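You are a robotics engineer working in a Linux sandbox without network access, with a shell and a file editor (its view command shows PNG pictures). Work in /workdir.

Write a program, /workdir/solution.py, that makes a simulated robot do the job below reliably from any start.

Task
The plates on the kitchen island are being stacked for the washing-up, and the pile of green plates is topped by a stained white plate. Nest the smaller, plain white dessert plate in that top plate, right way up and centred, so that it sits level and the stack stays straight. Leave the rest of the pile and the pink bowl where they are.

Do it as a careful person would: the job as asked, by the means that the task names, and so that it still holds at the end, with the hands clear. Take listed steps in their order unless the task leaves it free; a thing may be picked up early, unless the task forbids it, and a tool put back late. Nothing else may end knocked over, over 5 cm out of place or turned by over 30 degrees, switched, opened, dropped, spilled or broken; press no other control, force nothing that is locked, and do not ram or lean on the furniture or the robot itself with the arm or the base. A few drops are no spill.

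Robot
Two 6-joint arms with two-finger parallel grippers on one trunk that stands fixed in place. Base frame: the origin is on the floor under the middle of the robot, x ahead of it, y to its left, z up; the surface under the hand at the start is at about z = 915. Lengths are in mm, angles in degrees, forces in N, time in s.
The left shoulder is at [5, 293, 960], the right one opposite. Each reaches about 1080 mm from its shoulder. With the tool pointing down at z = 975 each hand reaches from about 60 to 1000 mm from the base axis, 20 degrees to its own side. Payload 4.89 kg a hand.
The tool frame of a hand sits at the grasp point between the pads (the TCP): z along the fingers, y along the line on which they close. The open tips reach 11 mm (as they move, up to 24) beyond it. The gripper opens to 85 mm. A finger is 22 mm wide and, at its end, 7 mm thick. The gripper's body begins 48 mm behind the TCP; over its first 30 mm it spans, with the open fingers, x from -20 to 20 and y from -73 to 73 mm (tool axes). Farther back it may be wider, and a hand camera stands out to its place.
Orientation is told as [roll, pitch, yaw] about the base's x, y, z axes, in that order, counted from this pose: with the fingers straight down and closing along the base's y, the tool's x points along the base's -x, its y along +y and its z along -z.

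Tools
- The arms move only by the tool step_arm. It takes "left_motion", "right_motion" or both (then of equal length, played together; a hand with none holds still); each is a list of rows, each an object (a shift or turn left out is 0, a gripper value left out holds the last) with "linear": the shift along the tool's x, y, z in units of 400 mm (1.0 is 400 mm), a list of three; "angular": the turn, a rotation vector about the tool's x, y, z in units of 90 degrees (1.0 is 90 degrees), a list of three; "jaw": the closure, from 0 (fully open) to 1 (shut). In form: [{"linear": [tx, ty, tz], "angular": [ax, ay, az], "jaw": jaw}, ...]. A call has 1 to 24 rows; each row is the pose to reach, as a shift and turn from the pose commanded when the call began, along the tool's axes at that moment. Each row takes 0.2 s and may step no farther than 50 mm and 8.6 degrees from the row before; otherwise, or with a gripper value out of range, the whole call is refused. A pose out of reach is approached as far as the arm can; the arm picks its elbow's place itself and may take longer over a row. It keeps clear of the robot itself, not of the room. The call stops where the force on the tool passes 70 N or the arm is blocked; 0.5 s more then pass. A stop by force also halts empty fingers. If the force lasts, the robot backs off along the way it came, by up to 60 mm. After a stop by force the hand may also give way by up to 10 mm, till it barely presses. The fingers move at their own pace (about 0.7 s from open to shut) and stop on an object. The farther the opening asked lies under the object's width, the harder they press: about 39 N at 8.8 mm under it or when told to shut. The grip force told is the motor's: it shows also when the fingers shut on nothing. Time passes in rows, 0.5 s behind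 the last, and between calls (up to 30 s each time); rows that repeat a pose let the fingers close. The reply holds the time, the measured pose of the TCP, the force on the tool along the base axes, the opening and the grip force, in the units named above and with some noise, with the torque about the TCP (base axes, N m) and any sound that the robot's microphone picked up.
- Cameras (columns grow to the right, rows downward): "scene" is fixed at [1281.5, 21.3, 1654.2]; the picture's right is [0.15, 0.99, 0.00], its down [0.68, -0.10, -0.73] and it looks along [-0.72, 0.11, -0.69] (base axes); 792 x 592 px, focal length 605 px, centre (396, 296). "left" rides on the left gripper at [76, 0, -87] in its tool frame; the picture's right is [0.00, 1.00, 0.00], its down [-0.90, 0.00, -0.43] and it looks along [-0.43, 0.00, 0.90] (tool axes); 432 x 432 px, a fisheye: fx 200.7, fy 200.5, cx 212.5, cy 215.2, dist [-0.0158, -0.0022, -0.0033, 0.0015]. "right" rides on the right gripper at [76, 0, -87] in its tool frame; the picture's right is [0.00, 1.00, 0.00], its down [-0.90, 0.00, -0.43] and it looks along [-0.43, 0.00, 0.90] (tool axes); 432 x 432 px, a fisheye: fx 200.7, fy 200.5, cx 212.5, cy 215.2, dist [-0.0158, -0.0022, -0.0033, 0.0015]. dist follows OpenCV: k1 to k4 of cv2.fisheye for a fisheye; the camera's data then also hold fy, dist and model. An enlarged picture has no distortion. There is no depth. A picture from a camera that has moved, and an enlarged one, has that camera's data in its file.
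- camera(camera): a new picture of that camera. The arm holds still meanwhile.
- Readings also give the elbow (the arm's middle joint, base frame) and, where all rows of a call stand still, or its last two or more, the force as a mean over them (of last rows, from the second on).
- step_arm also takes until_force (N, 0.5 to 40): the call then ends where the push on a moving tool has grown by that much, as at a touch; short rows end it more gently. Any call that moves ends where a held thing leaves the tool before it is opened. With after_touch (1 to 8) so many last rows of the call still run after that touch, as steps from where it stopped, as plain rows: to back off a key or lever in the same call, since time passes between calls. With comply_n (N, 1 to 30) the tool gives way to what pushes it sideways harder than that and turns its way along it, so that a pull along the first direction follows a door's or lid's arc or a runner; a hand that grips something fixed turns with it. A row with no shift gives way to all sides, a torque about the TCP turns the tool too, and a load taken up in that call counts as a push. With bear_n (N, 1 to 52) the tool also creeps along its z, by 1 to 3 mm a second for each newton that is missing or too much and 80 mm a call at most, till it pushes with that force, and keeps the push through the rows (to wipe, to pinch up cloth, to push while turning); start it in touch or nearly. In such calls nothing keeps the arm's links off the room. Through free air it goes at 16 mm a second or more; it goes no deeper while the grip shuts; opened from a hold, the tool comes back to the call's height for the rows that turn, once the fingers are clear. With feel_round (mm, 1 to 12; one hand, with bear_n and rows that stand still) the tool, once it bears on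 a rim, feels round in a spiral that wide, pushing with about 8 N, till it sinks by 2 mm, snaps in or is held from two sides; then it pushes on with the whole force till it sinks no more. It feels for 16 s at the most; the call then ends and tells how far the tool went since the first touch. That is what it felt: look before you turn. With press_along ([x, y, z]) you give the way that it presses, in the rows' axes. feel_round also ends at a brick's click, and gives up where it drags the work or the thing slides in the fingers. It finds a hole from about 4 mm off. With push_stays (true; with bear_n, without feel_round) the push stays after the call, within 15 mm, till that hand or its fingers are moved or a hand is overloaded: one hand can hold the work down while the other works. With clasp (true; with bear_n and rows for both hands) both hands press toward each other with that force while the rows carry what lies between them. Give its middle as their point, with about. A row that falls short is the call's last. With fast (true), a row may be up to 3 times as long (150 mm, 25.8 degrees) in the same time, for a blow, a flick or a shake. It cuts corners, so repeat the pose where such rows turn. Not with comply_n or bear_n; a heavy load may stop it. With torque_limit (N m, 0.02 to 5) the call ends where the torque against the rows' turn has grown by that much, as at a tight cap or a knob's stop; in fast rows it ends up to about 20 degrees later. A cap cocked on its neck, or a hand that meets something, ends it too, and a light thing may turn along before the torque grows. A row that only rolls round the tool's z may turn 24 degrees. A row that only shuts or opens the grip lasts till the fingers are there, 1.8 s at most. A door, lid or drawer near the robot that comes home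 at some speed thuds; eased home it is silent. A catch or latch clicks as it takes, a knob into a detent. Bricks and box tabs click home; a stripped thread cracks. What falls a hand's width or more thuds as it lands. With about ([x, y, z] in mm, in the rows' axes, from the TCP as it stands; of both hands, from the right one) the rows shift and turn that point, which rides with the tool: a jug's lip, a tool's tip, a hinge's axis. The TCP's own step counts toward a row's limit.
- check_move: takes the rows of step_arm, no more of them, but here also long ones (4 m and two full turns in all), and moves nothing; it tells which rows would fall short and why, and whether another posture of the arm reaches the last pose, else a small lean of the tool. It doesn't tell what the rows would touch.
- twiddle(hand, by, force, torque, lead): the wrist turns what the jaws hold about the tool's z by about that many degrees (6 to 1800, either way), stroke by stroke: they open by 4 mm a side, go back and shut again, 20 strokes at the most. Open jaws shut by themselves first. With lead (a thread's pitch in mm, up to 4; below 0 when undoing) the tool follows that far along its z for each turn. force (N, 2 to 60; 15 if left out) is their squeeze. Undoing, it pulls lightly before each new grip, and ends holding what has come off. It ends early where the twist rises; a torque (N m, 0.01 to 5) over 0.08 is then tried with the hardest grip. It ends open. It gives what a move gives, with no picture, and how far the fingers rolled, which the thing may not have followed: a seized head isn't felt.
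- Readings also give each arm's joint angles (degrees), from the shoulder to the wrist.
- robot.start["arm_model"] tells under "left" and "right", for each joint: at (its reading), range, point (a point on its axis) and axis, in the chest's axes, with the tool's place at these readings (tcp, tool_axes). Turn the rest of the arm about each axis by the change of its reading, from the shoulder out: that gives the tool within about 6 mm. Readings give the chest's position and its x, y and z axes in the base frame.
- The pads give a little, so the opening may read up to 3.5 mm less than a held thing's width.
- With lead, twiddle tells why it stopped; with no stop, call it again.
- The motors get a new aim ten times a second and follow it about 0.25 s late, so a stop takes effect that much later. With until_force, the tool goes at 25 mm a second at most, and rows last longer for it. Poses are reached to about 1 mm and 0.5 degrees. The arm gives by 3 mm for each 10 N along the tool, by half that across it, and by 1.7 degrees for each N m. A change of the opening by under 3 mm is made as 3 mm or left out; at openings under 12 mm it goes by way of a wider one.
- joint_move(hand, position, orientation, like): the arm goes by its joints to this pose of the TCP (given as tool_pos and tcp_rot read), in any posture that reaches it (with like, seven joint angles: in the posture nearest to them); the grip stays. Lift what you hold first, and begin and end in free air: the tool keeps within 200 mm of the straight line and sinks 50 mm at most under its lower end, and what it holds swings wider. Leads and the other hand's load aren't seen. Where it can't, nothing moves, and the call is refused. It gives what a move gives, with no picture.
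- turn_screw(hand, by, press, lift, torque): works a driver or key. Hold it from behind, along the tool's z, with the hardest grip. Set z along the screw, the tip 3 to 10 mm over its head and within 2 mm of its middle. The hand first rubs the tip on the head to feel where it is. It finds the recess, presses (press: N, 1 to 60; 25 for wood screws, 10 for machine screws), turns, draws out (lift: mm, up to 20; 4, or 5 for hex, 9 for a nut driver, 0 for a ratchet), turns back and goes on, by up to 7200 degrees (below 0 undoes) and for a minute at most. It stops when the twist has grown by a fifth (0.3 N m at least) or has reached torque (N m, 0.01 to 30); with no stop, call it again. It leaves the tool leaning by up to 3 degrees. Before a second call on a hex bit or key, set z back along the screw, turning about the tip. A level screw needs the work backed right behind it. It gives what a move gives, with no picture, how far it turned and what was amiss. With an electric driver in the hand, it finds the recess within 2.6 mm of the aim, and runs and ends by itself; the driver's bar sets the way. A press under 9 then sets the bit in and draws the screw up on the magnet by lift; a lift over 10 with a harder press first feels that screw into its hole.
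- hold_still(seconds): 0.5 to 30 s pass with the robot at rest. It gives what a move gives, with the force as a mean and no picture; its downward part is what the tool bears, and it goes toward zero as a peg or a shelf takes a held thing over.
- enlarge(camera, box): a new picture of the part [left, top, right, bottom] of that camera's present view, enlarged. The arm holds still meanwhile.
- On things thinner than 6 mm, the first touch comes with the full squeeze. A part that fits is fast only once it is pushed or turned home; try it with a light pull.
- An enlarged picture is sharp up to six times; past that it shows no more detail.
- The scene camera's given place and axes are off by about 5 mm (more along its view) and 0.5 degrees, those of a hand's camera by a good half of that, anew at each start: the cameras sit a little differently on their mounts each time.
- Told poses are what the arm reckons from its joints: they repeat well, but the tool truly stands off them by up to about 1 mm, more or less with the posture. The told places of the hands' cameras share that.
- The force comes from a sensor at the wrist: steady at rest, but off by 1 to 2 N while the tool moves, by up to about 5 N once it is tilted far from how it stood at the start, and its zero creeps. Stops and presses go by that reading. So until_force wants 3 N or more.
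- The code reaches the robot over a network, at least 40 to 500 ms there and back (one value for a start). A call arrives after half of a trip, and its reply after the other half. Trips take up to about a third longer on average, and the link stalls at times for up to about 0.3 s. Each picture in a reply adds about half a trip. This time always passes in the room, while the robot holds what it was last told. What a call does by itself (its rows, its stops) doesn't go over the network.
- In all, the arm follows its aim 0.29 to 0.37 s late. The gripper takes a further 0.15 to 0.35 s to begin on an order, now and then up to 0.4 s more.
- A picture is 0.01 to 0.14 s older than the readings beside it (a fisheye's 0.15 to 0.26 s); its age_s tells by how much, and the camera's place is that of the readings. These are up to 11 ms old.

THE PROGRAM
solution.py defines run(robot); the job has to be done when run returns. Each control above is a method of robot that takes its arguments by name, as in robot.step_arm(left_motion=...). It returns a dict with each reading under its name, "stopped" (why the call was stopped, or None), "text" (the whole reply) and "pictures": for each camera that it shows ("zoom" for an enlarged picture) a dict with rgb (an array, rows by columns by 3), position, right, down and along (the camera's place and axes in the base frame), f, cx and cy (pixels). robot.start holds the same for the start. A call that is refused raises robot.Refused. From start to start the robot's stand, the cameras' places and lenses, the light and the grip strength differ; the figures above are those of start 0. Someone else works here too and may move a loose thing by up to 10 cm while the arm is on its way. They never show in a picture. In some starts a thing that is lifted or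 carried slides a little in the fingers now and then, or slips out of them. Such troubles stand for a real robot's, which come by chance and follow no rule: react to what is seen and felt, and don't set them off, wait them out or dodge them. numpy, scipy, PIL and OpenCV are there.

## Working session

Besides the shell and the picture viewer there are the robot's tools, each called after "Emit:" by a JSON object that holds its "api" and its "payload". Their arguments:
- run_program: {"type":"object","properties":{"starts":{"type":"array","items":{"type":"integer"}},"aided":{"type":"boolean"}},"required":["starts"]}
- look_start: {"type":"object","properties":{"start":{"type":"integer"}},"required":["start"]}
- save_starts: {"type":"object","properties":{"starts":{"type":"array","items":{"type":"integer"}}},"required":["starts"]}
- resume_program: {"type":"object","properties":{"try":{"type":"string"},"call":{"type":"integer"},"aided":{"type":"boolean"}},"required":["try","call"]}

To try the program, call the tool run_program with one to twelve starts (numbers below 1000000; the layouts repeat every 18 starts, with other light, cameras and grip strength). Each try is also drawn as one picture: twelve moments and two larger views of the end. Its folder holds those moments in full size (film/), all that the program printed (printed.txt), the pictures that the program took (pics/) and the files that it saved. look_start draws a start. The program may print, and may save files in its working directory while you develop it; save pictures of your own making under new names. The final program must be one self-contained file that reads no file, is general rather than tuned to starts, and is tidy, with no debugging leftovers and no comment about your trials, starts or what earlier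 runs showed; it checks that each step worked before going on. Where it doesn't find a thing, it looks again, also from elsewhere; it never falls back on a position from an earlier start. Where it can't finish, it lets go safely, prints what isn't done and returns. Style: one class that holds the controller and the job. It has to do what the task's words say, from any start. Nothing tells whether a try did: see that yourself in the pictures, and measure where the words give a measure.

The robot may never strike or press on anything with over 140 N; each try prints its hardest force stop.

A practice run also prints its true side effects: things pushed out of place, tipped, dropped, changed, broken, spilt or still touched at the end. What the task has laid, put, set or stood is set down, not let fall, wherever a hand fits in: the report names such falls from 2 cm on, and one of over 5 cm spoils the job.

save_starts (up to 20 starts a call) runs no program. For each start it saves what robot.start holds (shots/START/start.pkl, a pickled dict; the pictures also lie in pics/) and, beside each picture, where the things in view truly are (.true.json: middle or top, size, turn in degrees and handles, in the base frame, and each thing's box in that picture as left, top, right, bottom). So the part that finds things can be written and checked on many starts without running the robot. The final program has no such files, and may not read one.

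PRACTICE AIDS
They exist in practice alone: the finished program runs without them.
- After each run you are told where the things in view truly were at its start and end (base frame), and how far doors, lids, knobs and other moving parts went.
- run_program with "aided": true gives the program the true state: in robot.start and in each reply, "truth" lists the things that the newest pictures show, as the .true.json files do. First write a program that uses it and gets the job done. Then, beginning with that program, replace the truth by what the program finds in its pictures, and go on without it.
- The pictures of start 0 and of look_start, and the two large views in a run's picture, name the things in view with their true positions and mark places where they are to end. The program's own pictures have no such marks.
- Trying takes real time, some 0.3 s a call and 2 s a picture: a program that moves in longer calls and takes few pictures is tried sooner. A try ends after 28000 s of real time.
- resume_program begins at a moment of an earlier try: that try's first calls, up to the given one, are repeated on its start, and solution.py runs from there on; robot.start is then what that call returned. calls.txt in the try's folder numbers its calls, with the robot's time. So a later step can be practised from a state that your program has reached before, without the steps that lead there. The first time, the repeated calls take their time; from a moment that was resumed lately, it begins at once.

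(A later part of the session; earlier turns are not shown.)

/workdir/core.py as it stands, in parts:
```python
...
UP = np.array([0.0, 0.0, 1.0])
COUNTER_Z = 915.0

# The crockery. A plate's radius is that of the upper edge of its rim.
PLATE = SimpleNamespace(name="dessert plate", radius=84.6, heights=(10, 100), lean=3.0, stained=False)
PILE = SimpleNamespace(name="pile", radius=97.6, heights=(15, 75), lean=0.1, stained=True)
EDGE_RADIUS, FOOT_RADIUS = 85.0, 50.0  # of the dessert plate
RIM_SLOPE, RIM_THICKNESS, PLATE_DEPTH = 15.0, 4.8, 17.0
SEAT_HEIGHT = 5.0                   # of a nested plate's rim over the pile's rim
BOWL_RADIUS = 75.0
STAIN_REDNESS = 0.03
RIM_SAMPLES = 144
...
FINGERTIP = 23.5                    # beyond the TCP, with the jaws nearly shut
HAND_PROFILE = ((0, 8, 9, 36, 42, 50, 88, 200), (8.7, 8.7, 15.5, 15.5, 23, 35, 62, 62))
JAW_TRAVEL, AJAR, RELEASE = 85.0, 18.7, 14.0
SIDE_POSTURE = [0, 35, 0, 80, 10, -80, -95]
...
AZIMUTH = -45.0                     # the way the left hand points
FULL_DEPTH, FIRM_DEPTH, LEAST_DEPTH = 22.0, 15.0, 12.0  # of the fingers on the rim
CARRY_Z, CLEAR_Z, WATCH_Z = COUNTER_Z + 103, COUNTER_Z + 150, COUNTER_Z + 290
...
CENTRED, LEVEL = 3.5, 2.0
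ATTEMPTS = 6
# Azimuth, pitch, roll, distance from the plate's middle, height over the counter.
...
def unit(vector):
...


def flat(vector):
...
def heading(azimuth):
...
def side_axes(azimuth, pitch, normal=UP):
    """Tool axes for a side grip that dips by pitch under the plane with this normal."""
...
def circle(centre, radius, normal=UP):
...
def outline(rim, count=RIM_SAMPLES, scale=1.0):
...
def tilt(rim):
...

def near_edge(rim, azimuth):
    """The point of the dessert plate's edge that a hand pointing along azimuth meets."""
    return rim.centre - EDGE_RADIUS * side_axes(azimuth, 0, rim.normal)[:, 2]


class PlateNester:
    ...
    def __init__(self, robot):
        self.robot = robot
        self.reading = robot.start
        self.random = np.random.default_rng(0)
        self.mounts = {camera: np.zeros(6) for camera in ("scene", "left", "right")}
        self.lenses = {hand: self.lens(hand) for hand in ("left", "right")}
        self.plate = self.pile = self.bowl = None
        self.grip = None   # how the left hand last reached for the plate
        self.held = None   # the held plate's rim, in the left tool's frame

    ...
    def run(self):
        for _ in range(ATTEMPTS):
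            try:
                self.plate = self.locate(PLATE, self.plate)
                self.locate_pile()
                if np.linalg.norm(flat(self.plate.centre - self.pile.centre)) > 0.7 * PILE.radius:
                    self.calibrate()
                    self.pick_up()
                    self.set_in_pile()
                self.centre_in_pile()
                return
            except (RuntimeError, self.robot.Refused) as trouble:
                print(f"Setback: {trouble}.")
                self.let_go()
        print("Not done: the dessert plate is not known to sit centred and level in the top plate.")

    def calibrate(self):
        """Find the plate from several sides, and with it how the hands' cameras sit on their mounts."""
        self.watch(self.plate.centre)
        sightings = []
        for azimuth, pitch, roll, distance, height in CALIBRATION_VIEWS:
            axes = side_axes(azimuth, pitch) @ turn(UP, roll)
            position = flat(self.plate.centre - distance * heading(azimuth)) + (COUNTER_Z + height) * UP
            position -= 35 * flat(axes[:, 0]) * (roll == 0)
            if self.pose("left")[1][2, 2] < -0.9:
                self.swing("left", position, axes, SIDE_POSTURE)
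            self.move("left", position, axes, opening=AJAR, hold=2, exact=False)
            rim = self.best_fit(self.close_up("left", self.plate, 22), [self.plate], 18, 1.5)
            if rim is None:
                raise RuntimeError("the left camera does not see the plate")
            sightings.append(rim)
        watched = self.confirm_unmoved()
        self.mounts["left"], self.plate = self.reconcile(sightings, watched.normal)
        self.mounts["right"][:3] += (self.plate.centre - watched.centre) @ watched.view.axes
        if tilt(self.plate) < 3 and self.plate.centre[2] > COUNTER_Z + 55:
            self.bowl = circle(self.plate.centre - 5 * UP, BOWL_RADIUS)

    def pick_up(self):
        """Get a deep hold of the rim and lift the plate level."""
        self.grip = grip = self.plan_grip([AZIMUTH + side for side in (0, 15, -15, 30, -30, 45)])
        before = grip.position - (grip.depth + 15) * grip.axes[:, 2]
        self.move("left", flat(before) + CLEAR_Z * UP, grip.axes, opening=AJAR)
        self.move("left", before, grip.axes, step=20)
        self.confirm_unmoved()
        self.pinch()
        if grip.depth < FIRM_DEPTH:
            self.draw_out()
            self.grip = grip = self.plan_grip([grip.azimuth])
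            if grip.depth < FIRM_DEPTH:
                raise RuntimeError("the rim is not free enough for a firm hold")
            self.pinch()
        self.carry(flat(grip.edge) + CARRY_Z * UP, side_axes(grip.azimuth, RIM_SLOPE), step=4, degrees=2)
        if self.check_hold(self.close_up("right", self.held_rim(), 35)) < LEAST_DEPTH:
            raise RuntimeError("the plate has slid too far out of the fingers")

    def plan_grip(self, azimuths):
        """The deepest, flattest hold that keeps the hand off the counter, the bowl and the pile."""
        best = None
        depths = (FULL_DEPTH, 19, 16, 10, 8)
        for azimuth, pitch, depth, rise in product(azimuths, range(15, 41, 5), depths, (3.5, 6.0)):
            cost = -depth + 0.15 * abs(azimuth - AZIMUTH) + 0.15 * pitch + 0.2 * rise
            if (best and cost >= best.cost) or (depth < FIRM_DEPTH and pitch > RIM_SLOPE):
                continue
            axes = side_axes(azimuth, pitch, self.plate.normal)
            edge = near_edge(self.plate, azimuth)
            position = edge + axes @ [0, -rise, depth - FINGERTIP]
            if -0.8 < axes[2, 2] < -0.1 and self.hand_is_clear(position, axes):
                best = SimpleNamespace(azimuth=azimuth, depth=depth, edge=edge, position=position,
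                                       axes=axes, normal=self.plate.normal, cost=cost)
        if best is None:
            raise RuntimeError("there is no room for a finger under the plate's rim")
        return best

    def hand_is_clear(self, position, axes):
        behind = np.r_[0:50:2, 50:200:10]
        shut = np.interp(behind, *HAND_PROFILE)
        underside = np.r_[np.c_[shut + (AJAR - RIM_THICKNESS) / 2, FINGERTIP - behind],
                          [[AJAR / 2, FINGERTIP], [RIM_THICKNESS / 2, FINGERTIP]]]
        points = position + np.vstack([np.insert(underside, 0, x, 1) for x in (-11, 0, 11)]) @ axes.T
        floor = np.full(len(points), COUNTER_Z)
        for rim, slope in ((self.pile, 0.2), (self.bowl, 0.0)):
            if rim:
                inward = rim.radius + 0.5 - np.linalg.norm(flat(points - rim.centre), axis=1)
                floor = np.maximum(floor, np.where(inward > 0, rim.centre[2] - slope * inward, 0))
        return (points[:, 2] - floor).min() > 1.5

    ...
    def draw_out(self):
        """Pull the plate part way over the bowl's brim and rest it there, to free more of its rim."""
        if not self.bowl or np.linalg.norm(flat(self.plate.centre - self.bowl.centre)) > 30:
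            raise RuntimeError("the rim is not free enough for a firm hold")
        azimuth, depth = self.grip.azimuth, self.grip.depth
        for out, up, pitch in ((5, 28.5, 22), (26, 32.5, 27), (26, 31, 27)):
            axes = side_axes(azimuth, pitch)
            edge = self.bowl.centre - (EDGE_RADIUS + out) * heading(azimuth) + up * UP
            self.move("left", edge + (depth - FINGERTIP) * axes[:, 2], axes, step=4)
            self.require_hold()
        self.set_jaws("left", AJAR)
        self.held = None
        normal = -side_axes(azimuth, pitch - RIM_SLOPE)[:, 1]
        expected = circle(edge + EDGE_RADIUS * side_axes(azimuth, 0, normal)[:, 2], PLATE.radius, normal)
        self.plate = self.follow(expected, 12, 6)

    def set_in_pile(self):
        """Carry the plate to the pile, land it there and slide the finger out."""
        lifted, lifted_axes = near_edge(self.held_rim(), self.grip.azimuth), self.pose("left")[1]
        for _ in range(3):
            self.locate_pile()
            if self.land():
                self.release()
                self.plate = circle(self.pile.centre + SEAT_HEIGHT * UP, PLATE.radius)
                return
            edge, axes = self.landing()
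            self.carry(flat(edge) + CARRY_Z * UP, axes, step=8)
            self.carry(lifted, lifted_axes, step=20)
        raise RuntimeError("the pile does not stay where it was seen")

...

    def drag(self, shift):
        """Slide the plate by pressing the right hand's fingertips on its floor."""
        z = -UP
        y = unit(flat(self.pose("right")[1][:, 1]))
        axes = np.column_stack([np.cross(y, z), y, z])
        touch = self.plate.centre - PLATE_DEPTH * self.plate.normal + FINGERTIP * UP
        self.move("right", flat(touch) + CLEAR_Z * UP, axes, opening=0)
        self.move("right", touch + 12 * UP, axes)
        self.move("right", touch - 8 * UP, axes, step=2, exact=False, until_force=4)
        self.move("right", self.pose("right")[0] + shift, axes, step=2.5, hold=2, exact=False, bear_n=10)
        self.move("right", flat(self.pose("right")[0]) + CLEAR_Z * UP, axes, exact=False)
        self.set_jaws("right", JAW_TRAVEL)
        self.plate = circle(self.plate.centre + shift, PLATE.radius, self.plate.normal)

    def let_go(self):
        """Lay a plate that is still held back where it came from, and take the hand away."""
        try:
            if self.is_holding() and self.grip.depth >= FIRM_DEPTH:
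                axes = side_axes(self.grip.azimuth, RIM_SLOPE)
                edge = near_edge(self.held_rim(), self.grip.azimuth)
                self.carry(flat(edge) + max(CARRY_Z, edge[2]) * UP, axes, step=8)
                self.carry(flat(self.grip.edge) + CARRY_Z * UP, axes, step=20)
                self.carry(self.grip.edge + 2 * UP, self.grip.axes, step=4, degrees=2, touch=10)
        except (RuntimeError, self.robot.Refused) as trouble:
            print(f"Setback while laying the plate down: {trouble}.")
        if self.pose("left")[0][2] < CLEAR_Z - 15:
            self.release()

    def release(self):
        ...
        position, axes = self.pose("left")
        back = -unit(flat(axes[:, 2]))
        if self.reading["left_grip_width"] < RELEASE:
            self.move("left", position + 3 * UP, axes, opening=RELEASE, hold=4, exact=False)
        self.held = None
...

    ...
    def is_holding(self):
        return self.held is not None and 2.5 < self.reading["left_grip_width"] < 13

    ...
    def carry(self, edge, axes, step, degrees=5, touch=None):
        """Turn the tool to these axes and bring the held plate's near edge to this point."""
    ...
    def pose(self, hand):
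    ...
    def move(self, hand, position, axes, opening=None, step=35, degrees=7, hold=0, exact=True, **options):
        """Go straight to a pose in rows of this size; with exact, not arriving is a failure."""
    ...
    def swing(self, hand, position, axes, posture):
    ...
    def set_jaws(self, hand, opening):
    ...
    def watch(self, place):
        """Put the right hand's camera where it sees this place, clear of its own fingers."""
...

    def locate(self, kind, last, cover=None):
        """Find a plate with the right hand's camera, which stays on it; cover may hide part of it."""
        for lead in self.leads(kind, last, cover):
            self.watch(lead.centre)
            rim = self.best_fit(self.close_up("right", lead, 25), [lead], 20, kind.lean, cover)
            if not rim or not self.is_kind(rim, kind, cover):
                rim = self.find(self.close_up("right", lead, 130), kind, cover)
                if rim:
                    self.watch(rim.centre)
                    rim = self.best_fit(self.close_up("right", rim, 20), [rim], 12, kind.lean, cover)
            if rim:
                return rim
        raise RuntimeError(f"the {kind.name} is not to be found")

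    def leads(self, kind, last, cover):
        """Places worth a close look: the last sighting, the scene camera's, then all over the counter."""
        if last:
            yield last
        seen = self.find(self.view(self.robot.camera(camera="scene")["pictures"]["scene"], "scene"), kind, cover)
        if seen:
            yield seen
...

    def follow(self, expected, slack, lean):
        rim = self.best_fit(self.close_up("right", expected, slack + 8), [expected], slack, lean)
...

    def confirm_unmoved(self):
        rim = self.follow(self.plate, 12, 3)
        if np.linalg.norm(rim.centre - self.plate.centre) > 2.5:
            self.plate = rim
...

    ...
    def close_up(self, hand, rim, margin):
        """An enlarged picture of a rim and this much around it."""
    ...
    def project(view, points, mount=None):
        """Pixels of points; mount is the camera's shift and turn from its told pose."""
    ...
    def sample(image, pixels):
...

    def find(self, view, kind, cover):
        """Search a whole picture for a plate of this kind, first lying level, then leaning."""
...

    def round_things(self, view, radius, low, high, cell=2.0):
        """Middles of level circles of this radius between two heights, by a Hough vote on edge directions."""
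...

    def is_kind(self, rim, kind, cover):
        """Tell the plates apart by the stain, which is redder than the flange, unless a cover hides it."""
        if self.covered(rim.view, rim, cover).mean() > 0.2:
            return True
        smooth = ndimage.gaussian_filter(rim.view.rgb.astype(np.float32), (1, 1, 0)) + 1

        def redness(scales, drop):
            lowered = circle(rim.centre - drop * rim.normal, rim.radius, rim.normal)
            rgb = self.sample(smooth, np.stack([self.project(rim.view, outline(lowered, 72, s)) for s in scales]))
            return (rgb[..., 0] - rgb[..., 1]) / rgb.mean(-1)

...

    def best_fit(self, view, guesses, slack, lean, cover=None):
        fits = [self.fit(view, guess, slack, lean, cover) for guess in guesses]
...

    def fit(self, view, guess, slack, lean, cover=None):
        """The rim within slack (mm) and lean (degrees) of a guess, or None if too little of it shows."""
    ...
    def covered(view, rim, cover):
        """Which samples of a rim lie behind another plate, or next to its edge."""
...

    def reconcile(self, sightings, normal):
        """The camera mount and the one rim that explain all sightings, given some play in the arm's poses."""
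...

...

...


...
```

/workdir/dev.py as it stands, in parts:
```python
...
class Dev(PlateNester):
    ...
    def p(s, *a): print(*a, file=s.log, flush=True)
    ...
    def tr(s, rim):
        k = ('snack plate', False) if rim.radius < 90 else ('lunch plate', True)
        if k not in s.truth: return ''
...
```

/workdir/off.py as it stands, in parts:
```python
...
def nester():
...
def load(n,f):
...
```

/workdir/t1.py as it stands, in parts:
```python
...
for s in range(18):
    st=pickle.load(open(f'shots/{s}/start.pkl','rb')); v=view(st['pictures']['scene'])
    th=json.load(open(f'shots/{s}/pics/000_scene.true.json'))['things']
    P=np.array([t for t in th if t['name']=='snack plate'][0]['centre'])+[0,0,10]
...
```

```bash
cd /workdir && python3 - <<'EOF'
s=open('core.py').read()
def rep(a,b,k=1):
    global s
    assert s.count(a)==k,(s.count(a),a)
    s=s.replace(a,b)
def between(a,b,new):
    global s
    i=s.index(a); j=s.index(b); s=s[:i]+new+s[j:]
rep("# The crockery. A plate's radius is that of the upper edge of its rim.","# The crockery.")
rep("EDGE_RADIUS, FOOT_RADIUS = 85.0, 50.0  # of the dessert plate\n","FOOT_RADIUS = 50.0\n")
s=s.replace("EDGE_RADIUS","PLATE.radius")
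rep("STAIN_REDNESS = 0.03","STAIN_REDNESS, PINK_REDNESS = 0.035, 0.07")
rep("depths, (3.5, 6.0))","depths, (3.0, 5.5))")
rep('''        if tilt(self.plate) < 3 and self.plate.centre[2] > COUNTER_Z + 55:
            self.bowl = circle(self.plate.centre - 5 * UP, BOWL_RADIUS)
''','''        if tilt(self.plate) < 3 and self.plate.centre[2] > COUNTER_Z + 55 and apart(self.plate, self.pile) > 140:
            self.bowl = circle(self.plate.centre - 5.5 * UP, BOWL_RADIUS)
''')
rep("np.linalg.norm(flat(self.plate.centre - self.pile.centre)) > 0.7","apart(self.plate, self.pile) > 0.7")
rep("np.linalg.norm(flat(self.plate.centre - self.bowl.centre)) > 30","apart(self.plate, self.bowl) > 30")
rep('''def near_edge(''','''def apart(rim, other):
    return np.linalg.norm(flat(rim.centre - other.centre))


def near_edge(''')
rep('''            if self.pose("left")[1][2, 2] < -0.9:
                self.swing("left", position, axes, SIDE_POSTURE)
''','''            if not self.sideways:
                self.swing("left", position, axes, SIDE_POSTURE)
                self.sideways = True
''')
rep('''        self.grip = None ''','''        self.sideways = False  # whether the left arm is in its posture for side grips
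        self.grip = None ''')
rep('''        self.carry(flat(grip.edge) + CARRY_Z * UP, side_axes(grip.azimuth, RIM_SLOPE), step=4, degrees=2)
''','''        edge = self.slide_free()
        self.carry(flat(edge) + CARRY_Z * UP, side_axes(grip.azimuth, RIM_SLOPE), step=4, degrees=2)
''')
rep('''    def set_in_pile(self):''','''    def slide_free(self):
        """Draw the plate back if lifting it would catch the brim of the bowl or the pile; give its near edge."""
        beside = [rim for rim in (self.bowl, self.pile) if rim and apart(self.plate, rim) > rim.radius + 30]
        for distance in range(0, 121, 10):
            shift = -distance * heading(self.grip.azimuth)
            points = outline(self.plate) + shift
            if not any(((np.linalg.norm(flat(points - rim.centre), axis=1) < rim.radius + 7)
                        & (points[:, 2] < rim.centre[2] - 3)).any() for rim in beside):
                break
        if distance:
            self.grip.edge = self.grip.edge + shift
            self.carry(self.grip.edge + 3 * UP, self.grip.axes, step=4, touch=10)
        return self.grip.edge

    def set_in_pile(self):''')
rep('''        points = position + np.vstack([np.insert(underside, 0, x, 1) for x in (-11, 0, 11)]) @ axes.T
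''','''        points = position + np.vstack([*(np.insert(underside, 0, x, 1) for x in (-11, 0, 11)), *CAMERA_BOX]) @ axes.T
''')
rep("JAW_TRAVEL, AJAR","CAMERA_BOX = list(product((50, 100), (25,), (-115, -75)))  # its lower corners in a side grip\nJAW_TRAVEL, AJAR")
between("    def drag(self","    def let_go(",'''    def drag(self, shift):
        """Slide the plate with the right hand's fingertips, set on the side of its well that is to lead."""
        y = unit(flat(self.pose("right")[1][:, 1]))
        axes = np.column_stack([np.cross(UP, y), y, -UP])
        normal = self.plate.normal
        leading = unit(shift - normal * (shift @ normal))
        touch = self.plate.centre + (FOOT_RADIUS - 8) * leading - (PLATE_DEPTH - 5) * normal + FINGERTIP * UP
        self.move("right", flat(touch) + CLEAR_Z * UP, axes, opening=0)
        self.move("right", touch + 12 * UP, axes)
        self.move("right", touch - 8 * UP, axes, step=2, exact=False, until_force=3)
        self.move("right", self.pose("right")[0] + shift, axes, step=2.5, hold=2, exact=False, bear_n=5)
        self.move("right", flat(self.pose("right")[0]) + CLEAR_Z * UP, axes, exact=False)
        self.set_jaws("right", JAW_TRAVEL)
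        self.plate = circle(self.plate.centre + shift, PLATE.radius, normal)

''')
rep('''if self.reading["left_grip_width"] < RELEASE:''','''if RIM_THICKNESS / 2 < self.reading["left_grip_width"] < RELEASE:''')
rep("and 2.5 < self.reading","and RIM_THICKNESS / 2 < self.reading")
rep("22.0, 15.0, 12.0","22.0, 15.0, 10.0")
rep("self.plate.centre) > 2.5","self.plate.centre) > 3")
between("    def locate(self","    def follow(",'''    def locate(self, kind, last, cover=None):
        """Find a plate with the right hand's camera, which stays on it; cover may hide part of it."""
        for lead in self.leads(kind, last, cover):
            self.watch(lead.centre)
            rim = self.best_fit(self.close_up("right", lead, 25), [lead], 20, kind.lean, cover)
            if rim and self.is_kind(rim, kind, cover):
                return rim
        raise RuntimeError(f"the {kind.name} is not to be found")

    def leads(self, kind, last, cover):
        """Places worth a close look: the last sighting, then what ever more views of the counter show."""
        if last:
            yield last
            yield from self.find("right", kind, cover)
        yield from self.find("scene", kind, cover)
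        for x, y in LOOKOUTS:
            self.watch(np.array([x, y, COUNTER_Z]))
            yield from self.find("right", kind, cover)

''')
rep("ATTEMPTS = 6","ATTEMPTS = 8\nLOOKOUTS = ((850, 100), (700, -50), (950, -150), (950, 300))  # spread over the counter within reach")
between("    def find(self","    def round_things(",'''    def find(self, camera, kind, cover):
        """Search a new picture for a plate of this kind; yield the best level one, then the best of any lean."""
        view = self.view(self.robot.camera(camera=camera)["pictures"][camera], camera)
        low, high = COUNTER_Z + np.array(kind.heights)
        seeds = self.round_things(view, kind.radius, low, high)
        leaning = [UP + 0.3 * heading(azimuth) for azimuth in range(0, 360, 45)]
        for normals, lean in (([UP], 0.5), ([UP, *leaning], 3 * kind.lean)):
            fits = [self.fit(view, circle(seed, kind.radius, normal), 18, lean, cover)
                    for seed, normal in product(seeds, normals)]
            fits = [rim for rim in fits if rim and low < rim.centre[2] < high and self.is_kind(rim, kind, cover)]
            if fits:
                yield max(fits, key=lambda rim: rim.support)

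''')
rep('''        """Tell the plates apart by the stain, which is redder than the flange, unless a cover hides it."""
        if self.covered(rim.view, rim, cover).mean() > 0.2:
            return True
''','''        """Tell the crockery apart by colour: the bowl has a pink brim, the pile a reddish stain unless covered."""
''')
between("            rgb = self.sample(smooth","    def best_fit(",'''            pixels = np.stack([self.project(rim.view, outline(lowered, 72, scale)) for scale in scales])
            rgb = self.sample(smooth, pixels)
            return (rgb[..., 0] - rgb[..., 1]) / rgb.mean(-1)

        white = np.median(redness((0.8, 0.86, 0.92), 3))
        pink = np.median(redness((1.0,), 0)) > white + PINK_REDNESS
        stained = np.percentile(redness(np.linspace(0.05, 0.42, 8), PLATE_DEPTH), 80) > white + STAIN_REDNESS
        return not pink and (stained == kind.stained or self.covered(rim.view, rim, cover).mean() > 0.2)

''')
open('core.py','w').write(s)
d=open('dev.py').read()
i=d.index("    def find(s"); j=d.index("    def reconcile")
d=d[:i]+'''    def find(s, cam, kind, cover):
        for r in super().find(cam, kind, cover):
            s.p(f'FIND p{s.n:02d} {cam}', kind.name, f'{r.centre} tilt{tilt(r):.1f} sup{r.support:.2f}/{r.seen:.2f} {s.tr(r)}'); yield r
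        s.p('FIND end', cam)
'''+d[j:]
open('dev.py','w').write(d)
EOF
cat > t9.py <<'EOF'
from off import *
import json,time
n=nester()
for s in range(18):
    st=pickle.load(open(f'shots/{s}/start.pkl','rb')); n.robot=SimpleNamespace(camera=lambda camera:st)
    th=json.load(open(f'shots/{s}/pics/000_scene.true.json'))['things']
    P=np.array([t for t in th if t['name']=='snack plate'][0]['centre'])+[0,0,10]
    S=np.array([t for t in th if t['name']=='lunch plate' and 'top' in t][0]['top'])+[0,0,16]
    o=[]
    for cam in ('scene','right'):
        a=next(n.find(cam,PLATE,None),None); b=next(n.find(cam,PILE,a),None)
        o+=[('none' if r is None else f'{np.linalg.norm(r.centre-T):.0f} {r.support:.2f}/{r.seen:.2f}') for r,T in((a,P),(b,S))]
    print(s,' | '.join(o))
EOF
python3 t9.py; cat core.py dev.py inj2.py > solution.py
```

```text
0 4 0.87/0.88 | 2 0.95/1.00 | none | 17 0.72/1.00
1 12 1.00/1.00 | 12 0.94/1.00 | none | 6 0.76/1.00
2 14 0.98/1.00 | 12 0.97/1.00 | none | 12 0.63/1.00
3 5 1.00/1.00 | 8 0.94/1.00 | none | 20 0.72/1.00
4 13 0.99/1.00 | 12 0.87/1.00 | none | 26 0.60/1.00
5 10 1.00/1.00 | 8 0.94/1.00 | none | 17 0.75/1.00
6 6 0.96/1.00 | 7 0.97/1.00 | none | 11 0.69/1.00
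7 8 0.99/1.00 | 7 1.00/1.00 | none | 19 0.78/1.00
8 5 0.99/1.00 | 4 0.94/1.00 | none | 20 0.59/1.00
9 11 0.98/1.00 | 9 0.97/1.00 | none | 5 0.71/1.00
10 15 0.94/1.00 | 17 0.96/1.00 | none | 15 0.65/1.00
11 15 0.86/0.88 | 12 0.81/1.00 | none | 21 0.67/1.00
12 9 0.99/1.00 | 9 0.98/1.00 | none | 3 0.71/1.00
13 3 1.00/1.00 | 6 0.99/1.00 | none | 7 0.68/1.00
14 8 1.00/1.00 | 10 0.93/1.00 | none | 11 0.66/1.00
15 none | 14 0.97/1.00 | none | 16 0.64/1.00
16 8 0.98/1.00 | 11 0.96/1.00 | 365 0.66/1.00 | none
17 12 0.96/1.00 | 7 1.00/1.00 | none | 26 0.67/1.00
```

Emit:
{"api": "run_program", "payload": {"starts": [1,2,3,4,5], "aided": true}}

```text
start 1: the program ran to its end; ended at 129 s after 83 calls; force stops 0; side effects: none; picture: runs/015_start1/film.png
truly, at the start (base frame, mm): snack plate middle [898.0, 163.0, 976.0], turned -135.0 degrees; lunch plate top [686.0, -78.0, 940.0], turned -135.0 degrees; lunch plate middle [686.0, -78.0, 945.0], turned -135.0 degrees; side plate middle [686.0, -78.0, 940.0], turned -135.0 degrees; side plate middle [686.0, -78.0, 935.0], turned -135.0 degrees; side plate middle [686.0, -78.0, 930.0], turned -135.0 degrees; side plate middle [686.0, -78.0, 925.0], turned -135.0 degrees; pen middle [841.0, -177.0, 919.0], turned -60.0 degrees
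truly, at the end (base frame, mm): snack plate middle [684.0, -76.0, 950.0], turned -155.0 degrees; lunch plate top [685.0, -77.0, 940.0], turned -134.0 degrees; lunch plate middle [685.0, -77.0, 945.0], turned -134.0 degrees; side plate middle [685.0, -78.0, 940.0], turned -134.0 degrees; side plate middle [685.0, -78.0, 935.0], turned -134.0 degrees; side plate middle [685.0, -78.0, 930.0], turned -134.0 degrees; side plate middle [685.0, -78.0, 925.0], turned -134.0 degrees; pen middle [841.0, -177.0, 919.0], turned -60.0 degrees; cereal bowl middle [899.0, 163.0, 946.0], turned -135.0 degrees
Setback: the plate is not in the fingers.
Done: the plate is nested 1.9 mm off centre, tilted 0.1 degrees.

start 2: the program ran to its end; ended at 147 s after 92 calls; force stops 0; side effects: none; picture: runs/015_start2/film.png
truly, at the start (base frame, mm): snack plate middle [933.0, 127.0, 976.0], turned -135.0 degrees; lunch plate top [721.0, -113.0, 940.0], turned -135.0 degrees; lunch plate middle [721.0, -113.0, 945.0], turned -135.0 degrees; side plate middle [721.0, -113.0, 940.0], turned -135.0 degrees; side plate middle [721.0, -113.0, 935.0], turned -135.0 degrees; side plate middle [721.0, -113.0, 930.0], turned -135.0 degrees; side plate middle [721.0, -113.0, 925.0], turned -135.0 degrees
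truly, at the end (base frame, mm): snack plate middle [721.0, -112.0, 950.0], turned -144.0 degrees; lunch plate top [721.0, -113.0, 940.0], turned -135.0 degrees; lunch plate middle [721.0, -113.0, 945.0], turned -135.0 degrees; side plate middle [721.0, -113.0, 940.0], turned -135.0 degrees; side plate middle [721.0, -113.0, 935.0], turned -135.0 degrees; side plate middle [721.0, -113.0, 930.0], turned -135.0 degrees; side plate middle [721.0, -113.0, 925.0], turned -135.0 degrees; pen middle [877.0, -212.0, 919.0], turned -60.0 degrees; cereal bowl middle [934.0, 131.0, 946.0], turned -139.0 degrees
Setback: the plate is not in the fingers.
Done: the plate is nested 0.7 mm off centre, tilted 0.3 degrees.

start 3: the program ran to its end; ended at 115 s after 82 calls; force stops 0; side effects: none; picture: runs/015_start3/film.png
truly, at the start (base frame, mm): snack plate middle [933.0, 198.0, 976.0], turned -135.0 degrees; lunch plate top [721.0, -42.0, 940.0], turned -135.0 degrees; lunch plate middle [721.0, -42.0, 945.0], turned -135.0 degrees; side plate middle [721.0, -42.0, 940.0], turned -135.0 degrees; side plate middle [721.0, -42.0, 935.0], turned -135.0 degrees; side plate middle [721.0, -42.0, 930.0], turned -135.0 degrees; side plate middle [721.0, -42.0, 925.0], turned -135.0 degrees
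truly, at the end (base frame, mm): snack plate middle [718.0, -42.0, 951.0], turned -127.0 degrees; lunch plate top [721.0, -43.0, 940.0], turned -133.0 degrees; lunch plate middle [721.0, -43.0, 946.0], turned -133.0 degrees; side plate middle [721.0, -43.0, 940.0], turned -135.0 degrees; side plate middle [721.0, -43.0, 935.0], turned -135.0 degrees; side plate middle [721.0, -42.0, 930.0], turned -135.0 degrees; side plate middle [721.0, -42.0, 925.0], turned -135.0 degrees; pen middle [877.0, -141.0, 919.0], turned -60.0 degrees; cereal bowl middle [933.0, 198.0, 946.0], turned -135.0 degrees
Setback: the plate is not in the fingers.
Done: the plate is nested 2.5 mm off centre, tilted 0.4 degrees.

start 4: the program ran to its end; ended at 341 s after 210 calls; force stops 0; side effects: none; picture: runs/015_start4/film.png
truly, at the start (base frame, mm): snack plate middle [969.0, 163.0, 976.0], turned -135.0 degrees; lunch plate top [757.0, -78.0, 940.0], turned -135.0 degrees
truly, at the end (base frame, mm): snack plate middle [843.0, 54.0, 937.0], turned -137.0 degrees; lunch plate top [757.0, -78.0, 940.0], turned -135.0 degrees; lunch plate middle [757.0, -78.0, 945.0], turned -135.0 degrees; side plate middle [757.0, -78.0, 940.0], turned -135.0 degrees; side plate middle [757.0, -78.0, 935.0], turned -135.0 degrees; side plate middle [757.0, -78.0, 930.0], turned -135.0 degrees; side plate middle [757.0, -78.0, 925.0], turned -135.0 degrees; cereal bowl middle [969.0, 163.0, 946.0], turned -135.0 degrees; pen middle [912.0, -177.0, 919.0], turned -60.0 degrees
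Setback: the plate has moved.
Setback: the plate has moved.
Setback: the plate is not in the fingers.
Setback: the dessert plate is not to be found.
Setback: the dessert plate is not to be found.
Setback: the dessert plate is not to be found.
Setback: the dessert plate is not to be found.
Setback: the dessert plate is not to be found.
Not done: the dessert plate is not known to sit centred and level in the top plate.

start 5: the program ran to its end; ended at 92 s after 64 calls; force stops 0; side effects: none; picture: runs/015_start5/film.png
truly, at the start (base frame, mm): snack plate middle [898.0, 163.0, 976.0], turned -135.0 degrees; lunch plate top [686.0, -78.0, 940.0], turned -135.0 degrees; lunch plate middle [686.0, -78.0, 945.0], turned -135.0 degrees; side plate middle [686.0, -78.0, 940.0], turned -135.0 degrees; side plate middle [686.0, -78.0, 935.0], turned -135.0 degrees; side plate middle [686.0, -78.0, 930.0], turned -135.0 degrees; side plate middle [686.0, -78.0, 925.0], turned -135.0 degrees
truly, at the end (base frame, mm): snack plate middle [685.0, -75.0, 950.0], turned -141.0 degrees; lunch plate top [686.0, -78.0, 940.0], turned -135.0 degrees; lunch plate middle [686.0, -78.0, 945.0], turned -135.0 degrees; side plate middle [686.0, -78.0, 940.0], turned -135.0 degrees; side plate middle [686.0, -78.0, 935.0], turned -135.0 degrees; side plate middle [686.0, -78.0, 930.0], turned -135.0 degrees; side plate middle [686.0, -78.0, 925.0], turned -135.0 degrees; pen middle [841.0, -177.0, 919.0], turned -60.0 degrees; cereal bowl middle [898.0, 163.0, 946.0], turned -135.0 degrees
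Setback: the plate is not in the fingers.
Done: the plate is nested 3.3 mm off centre, tilted 0.1 degrees.
```

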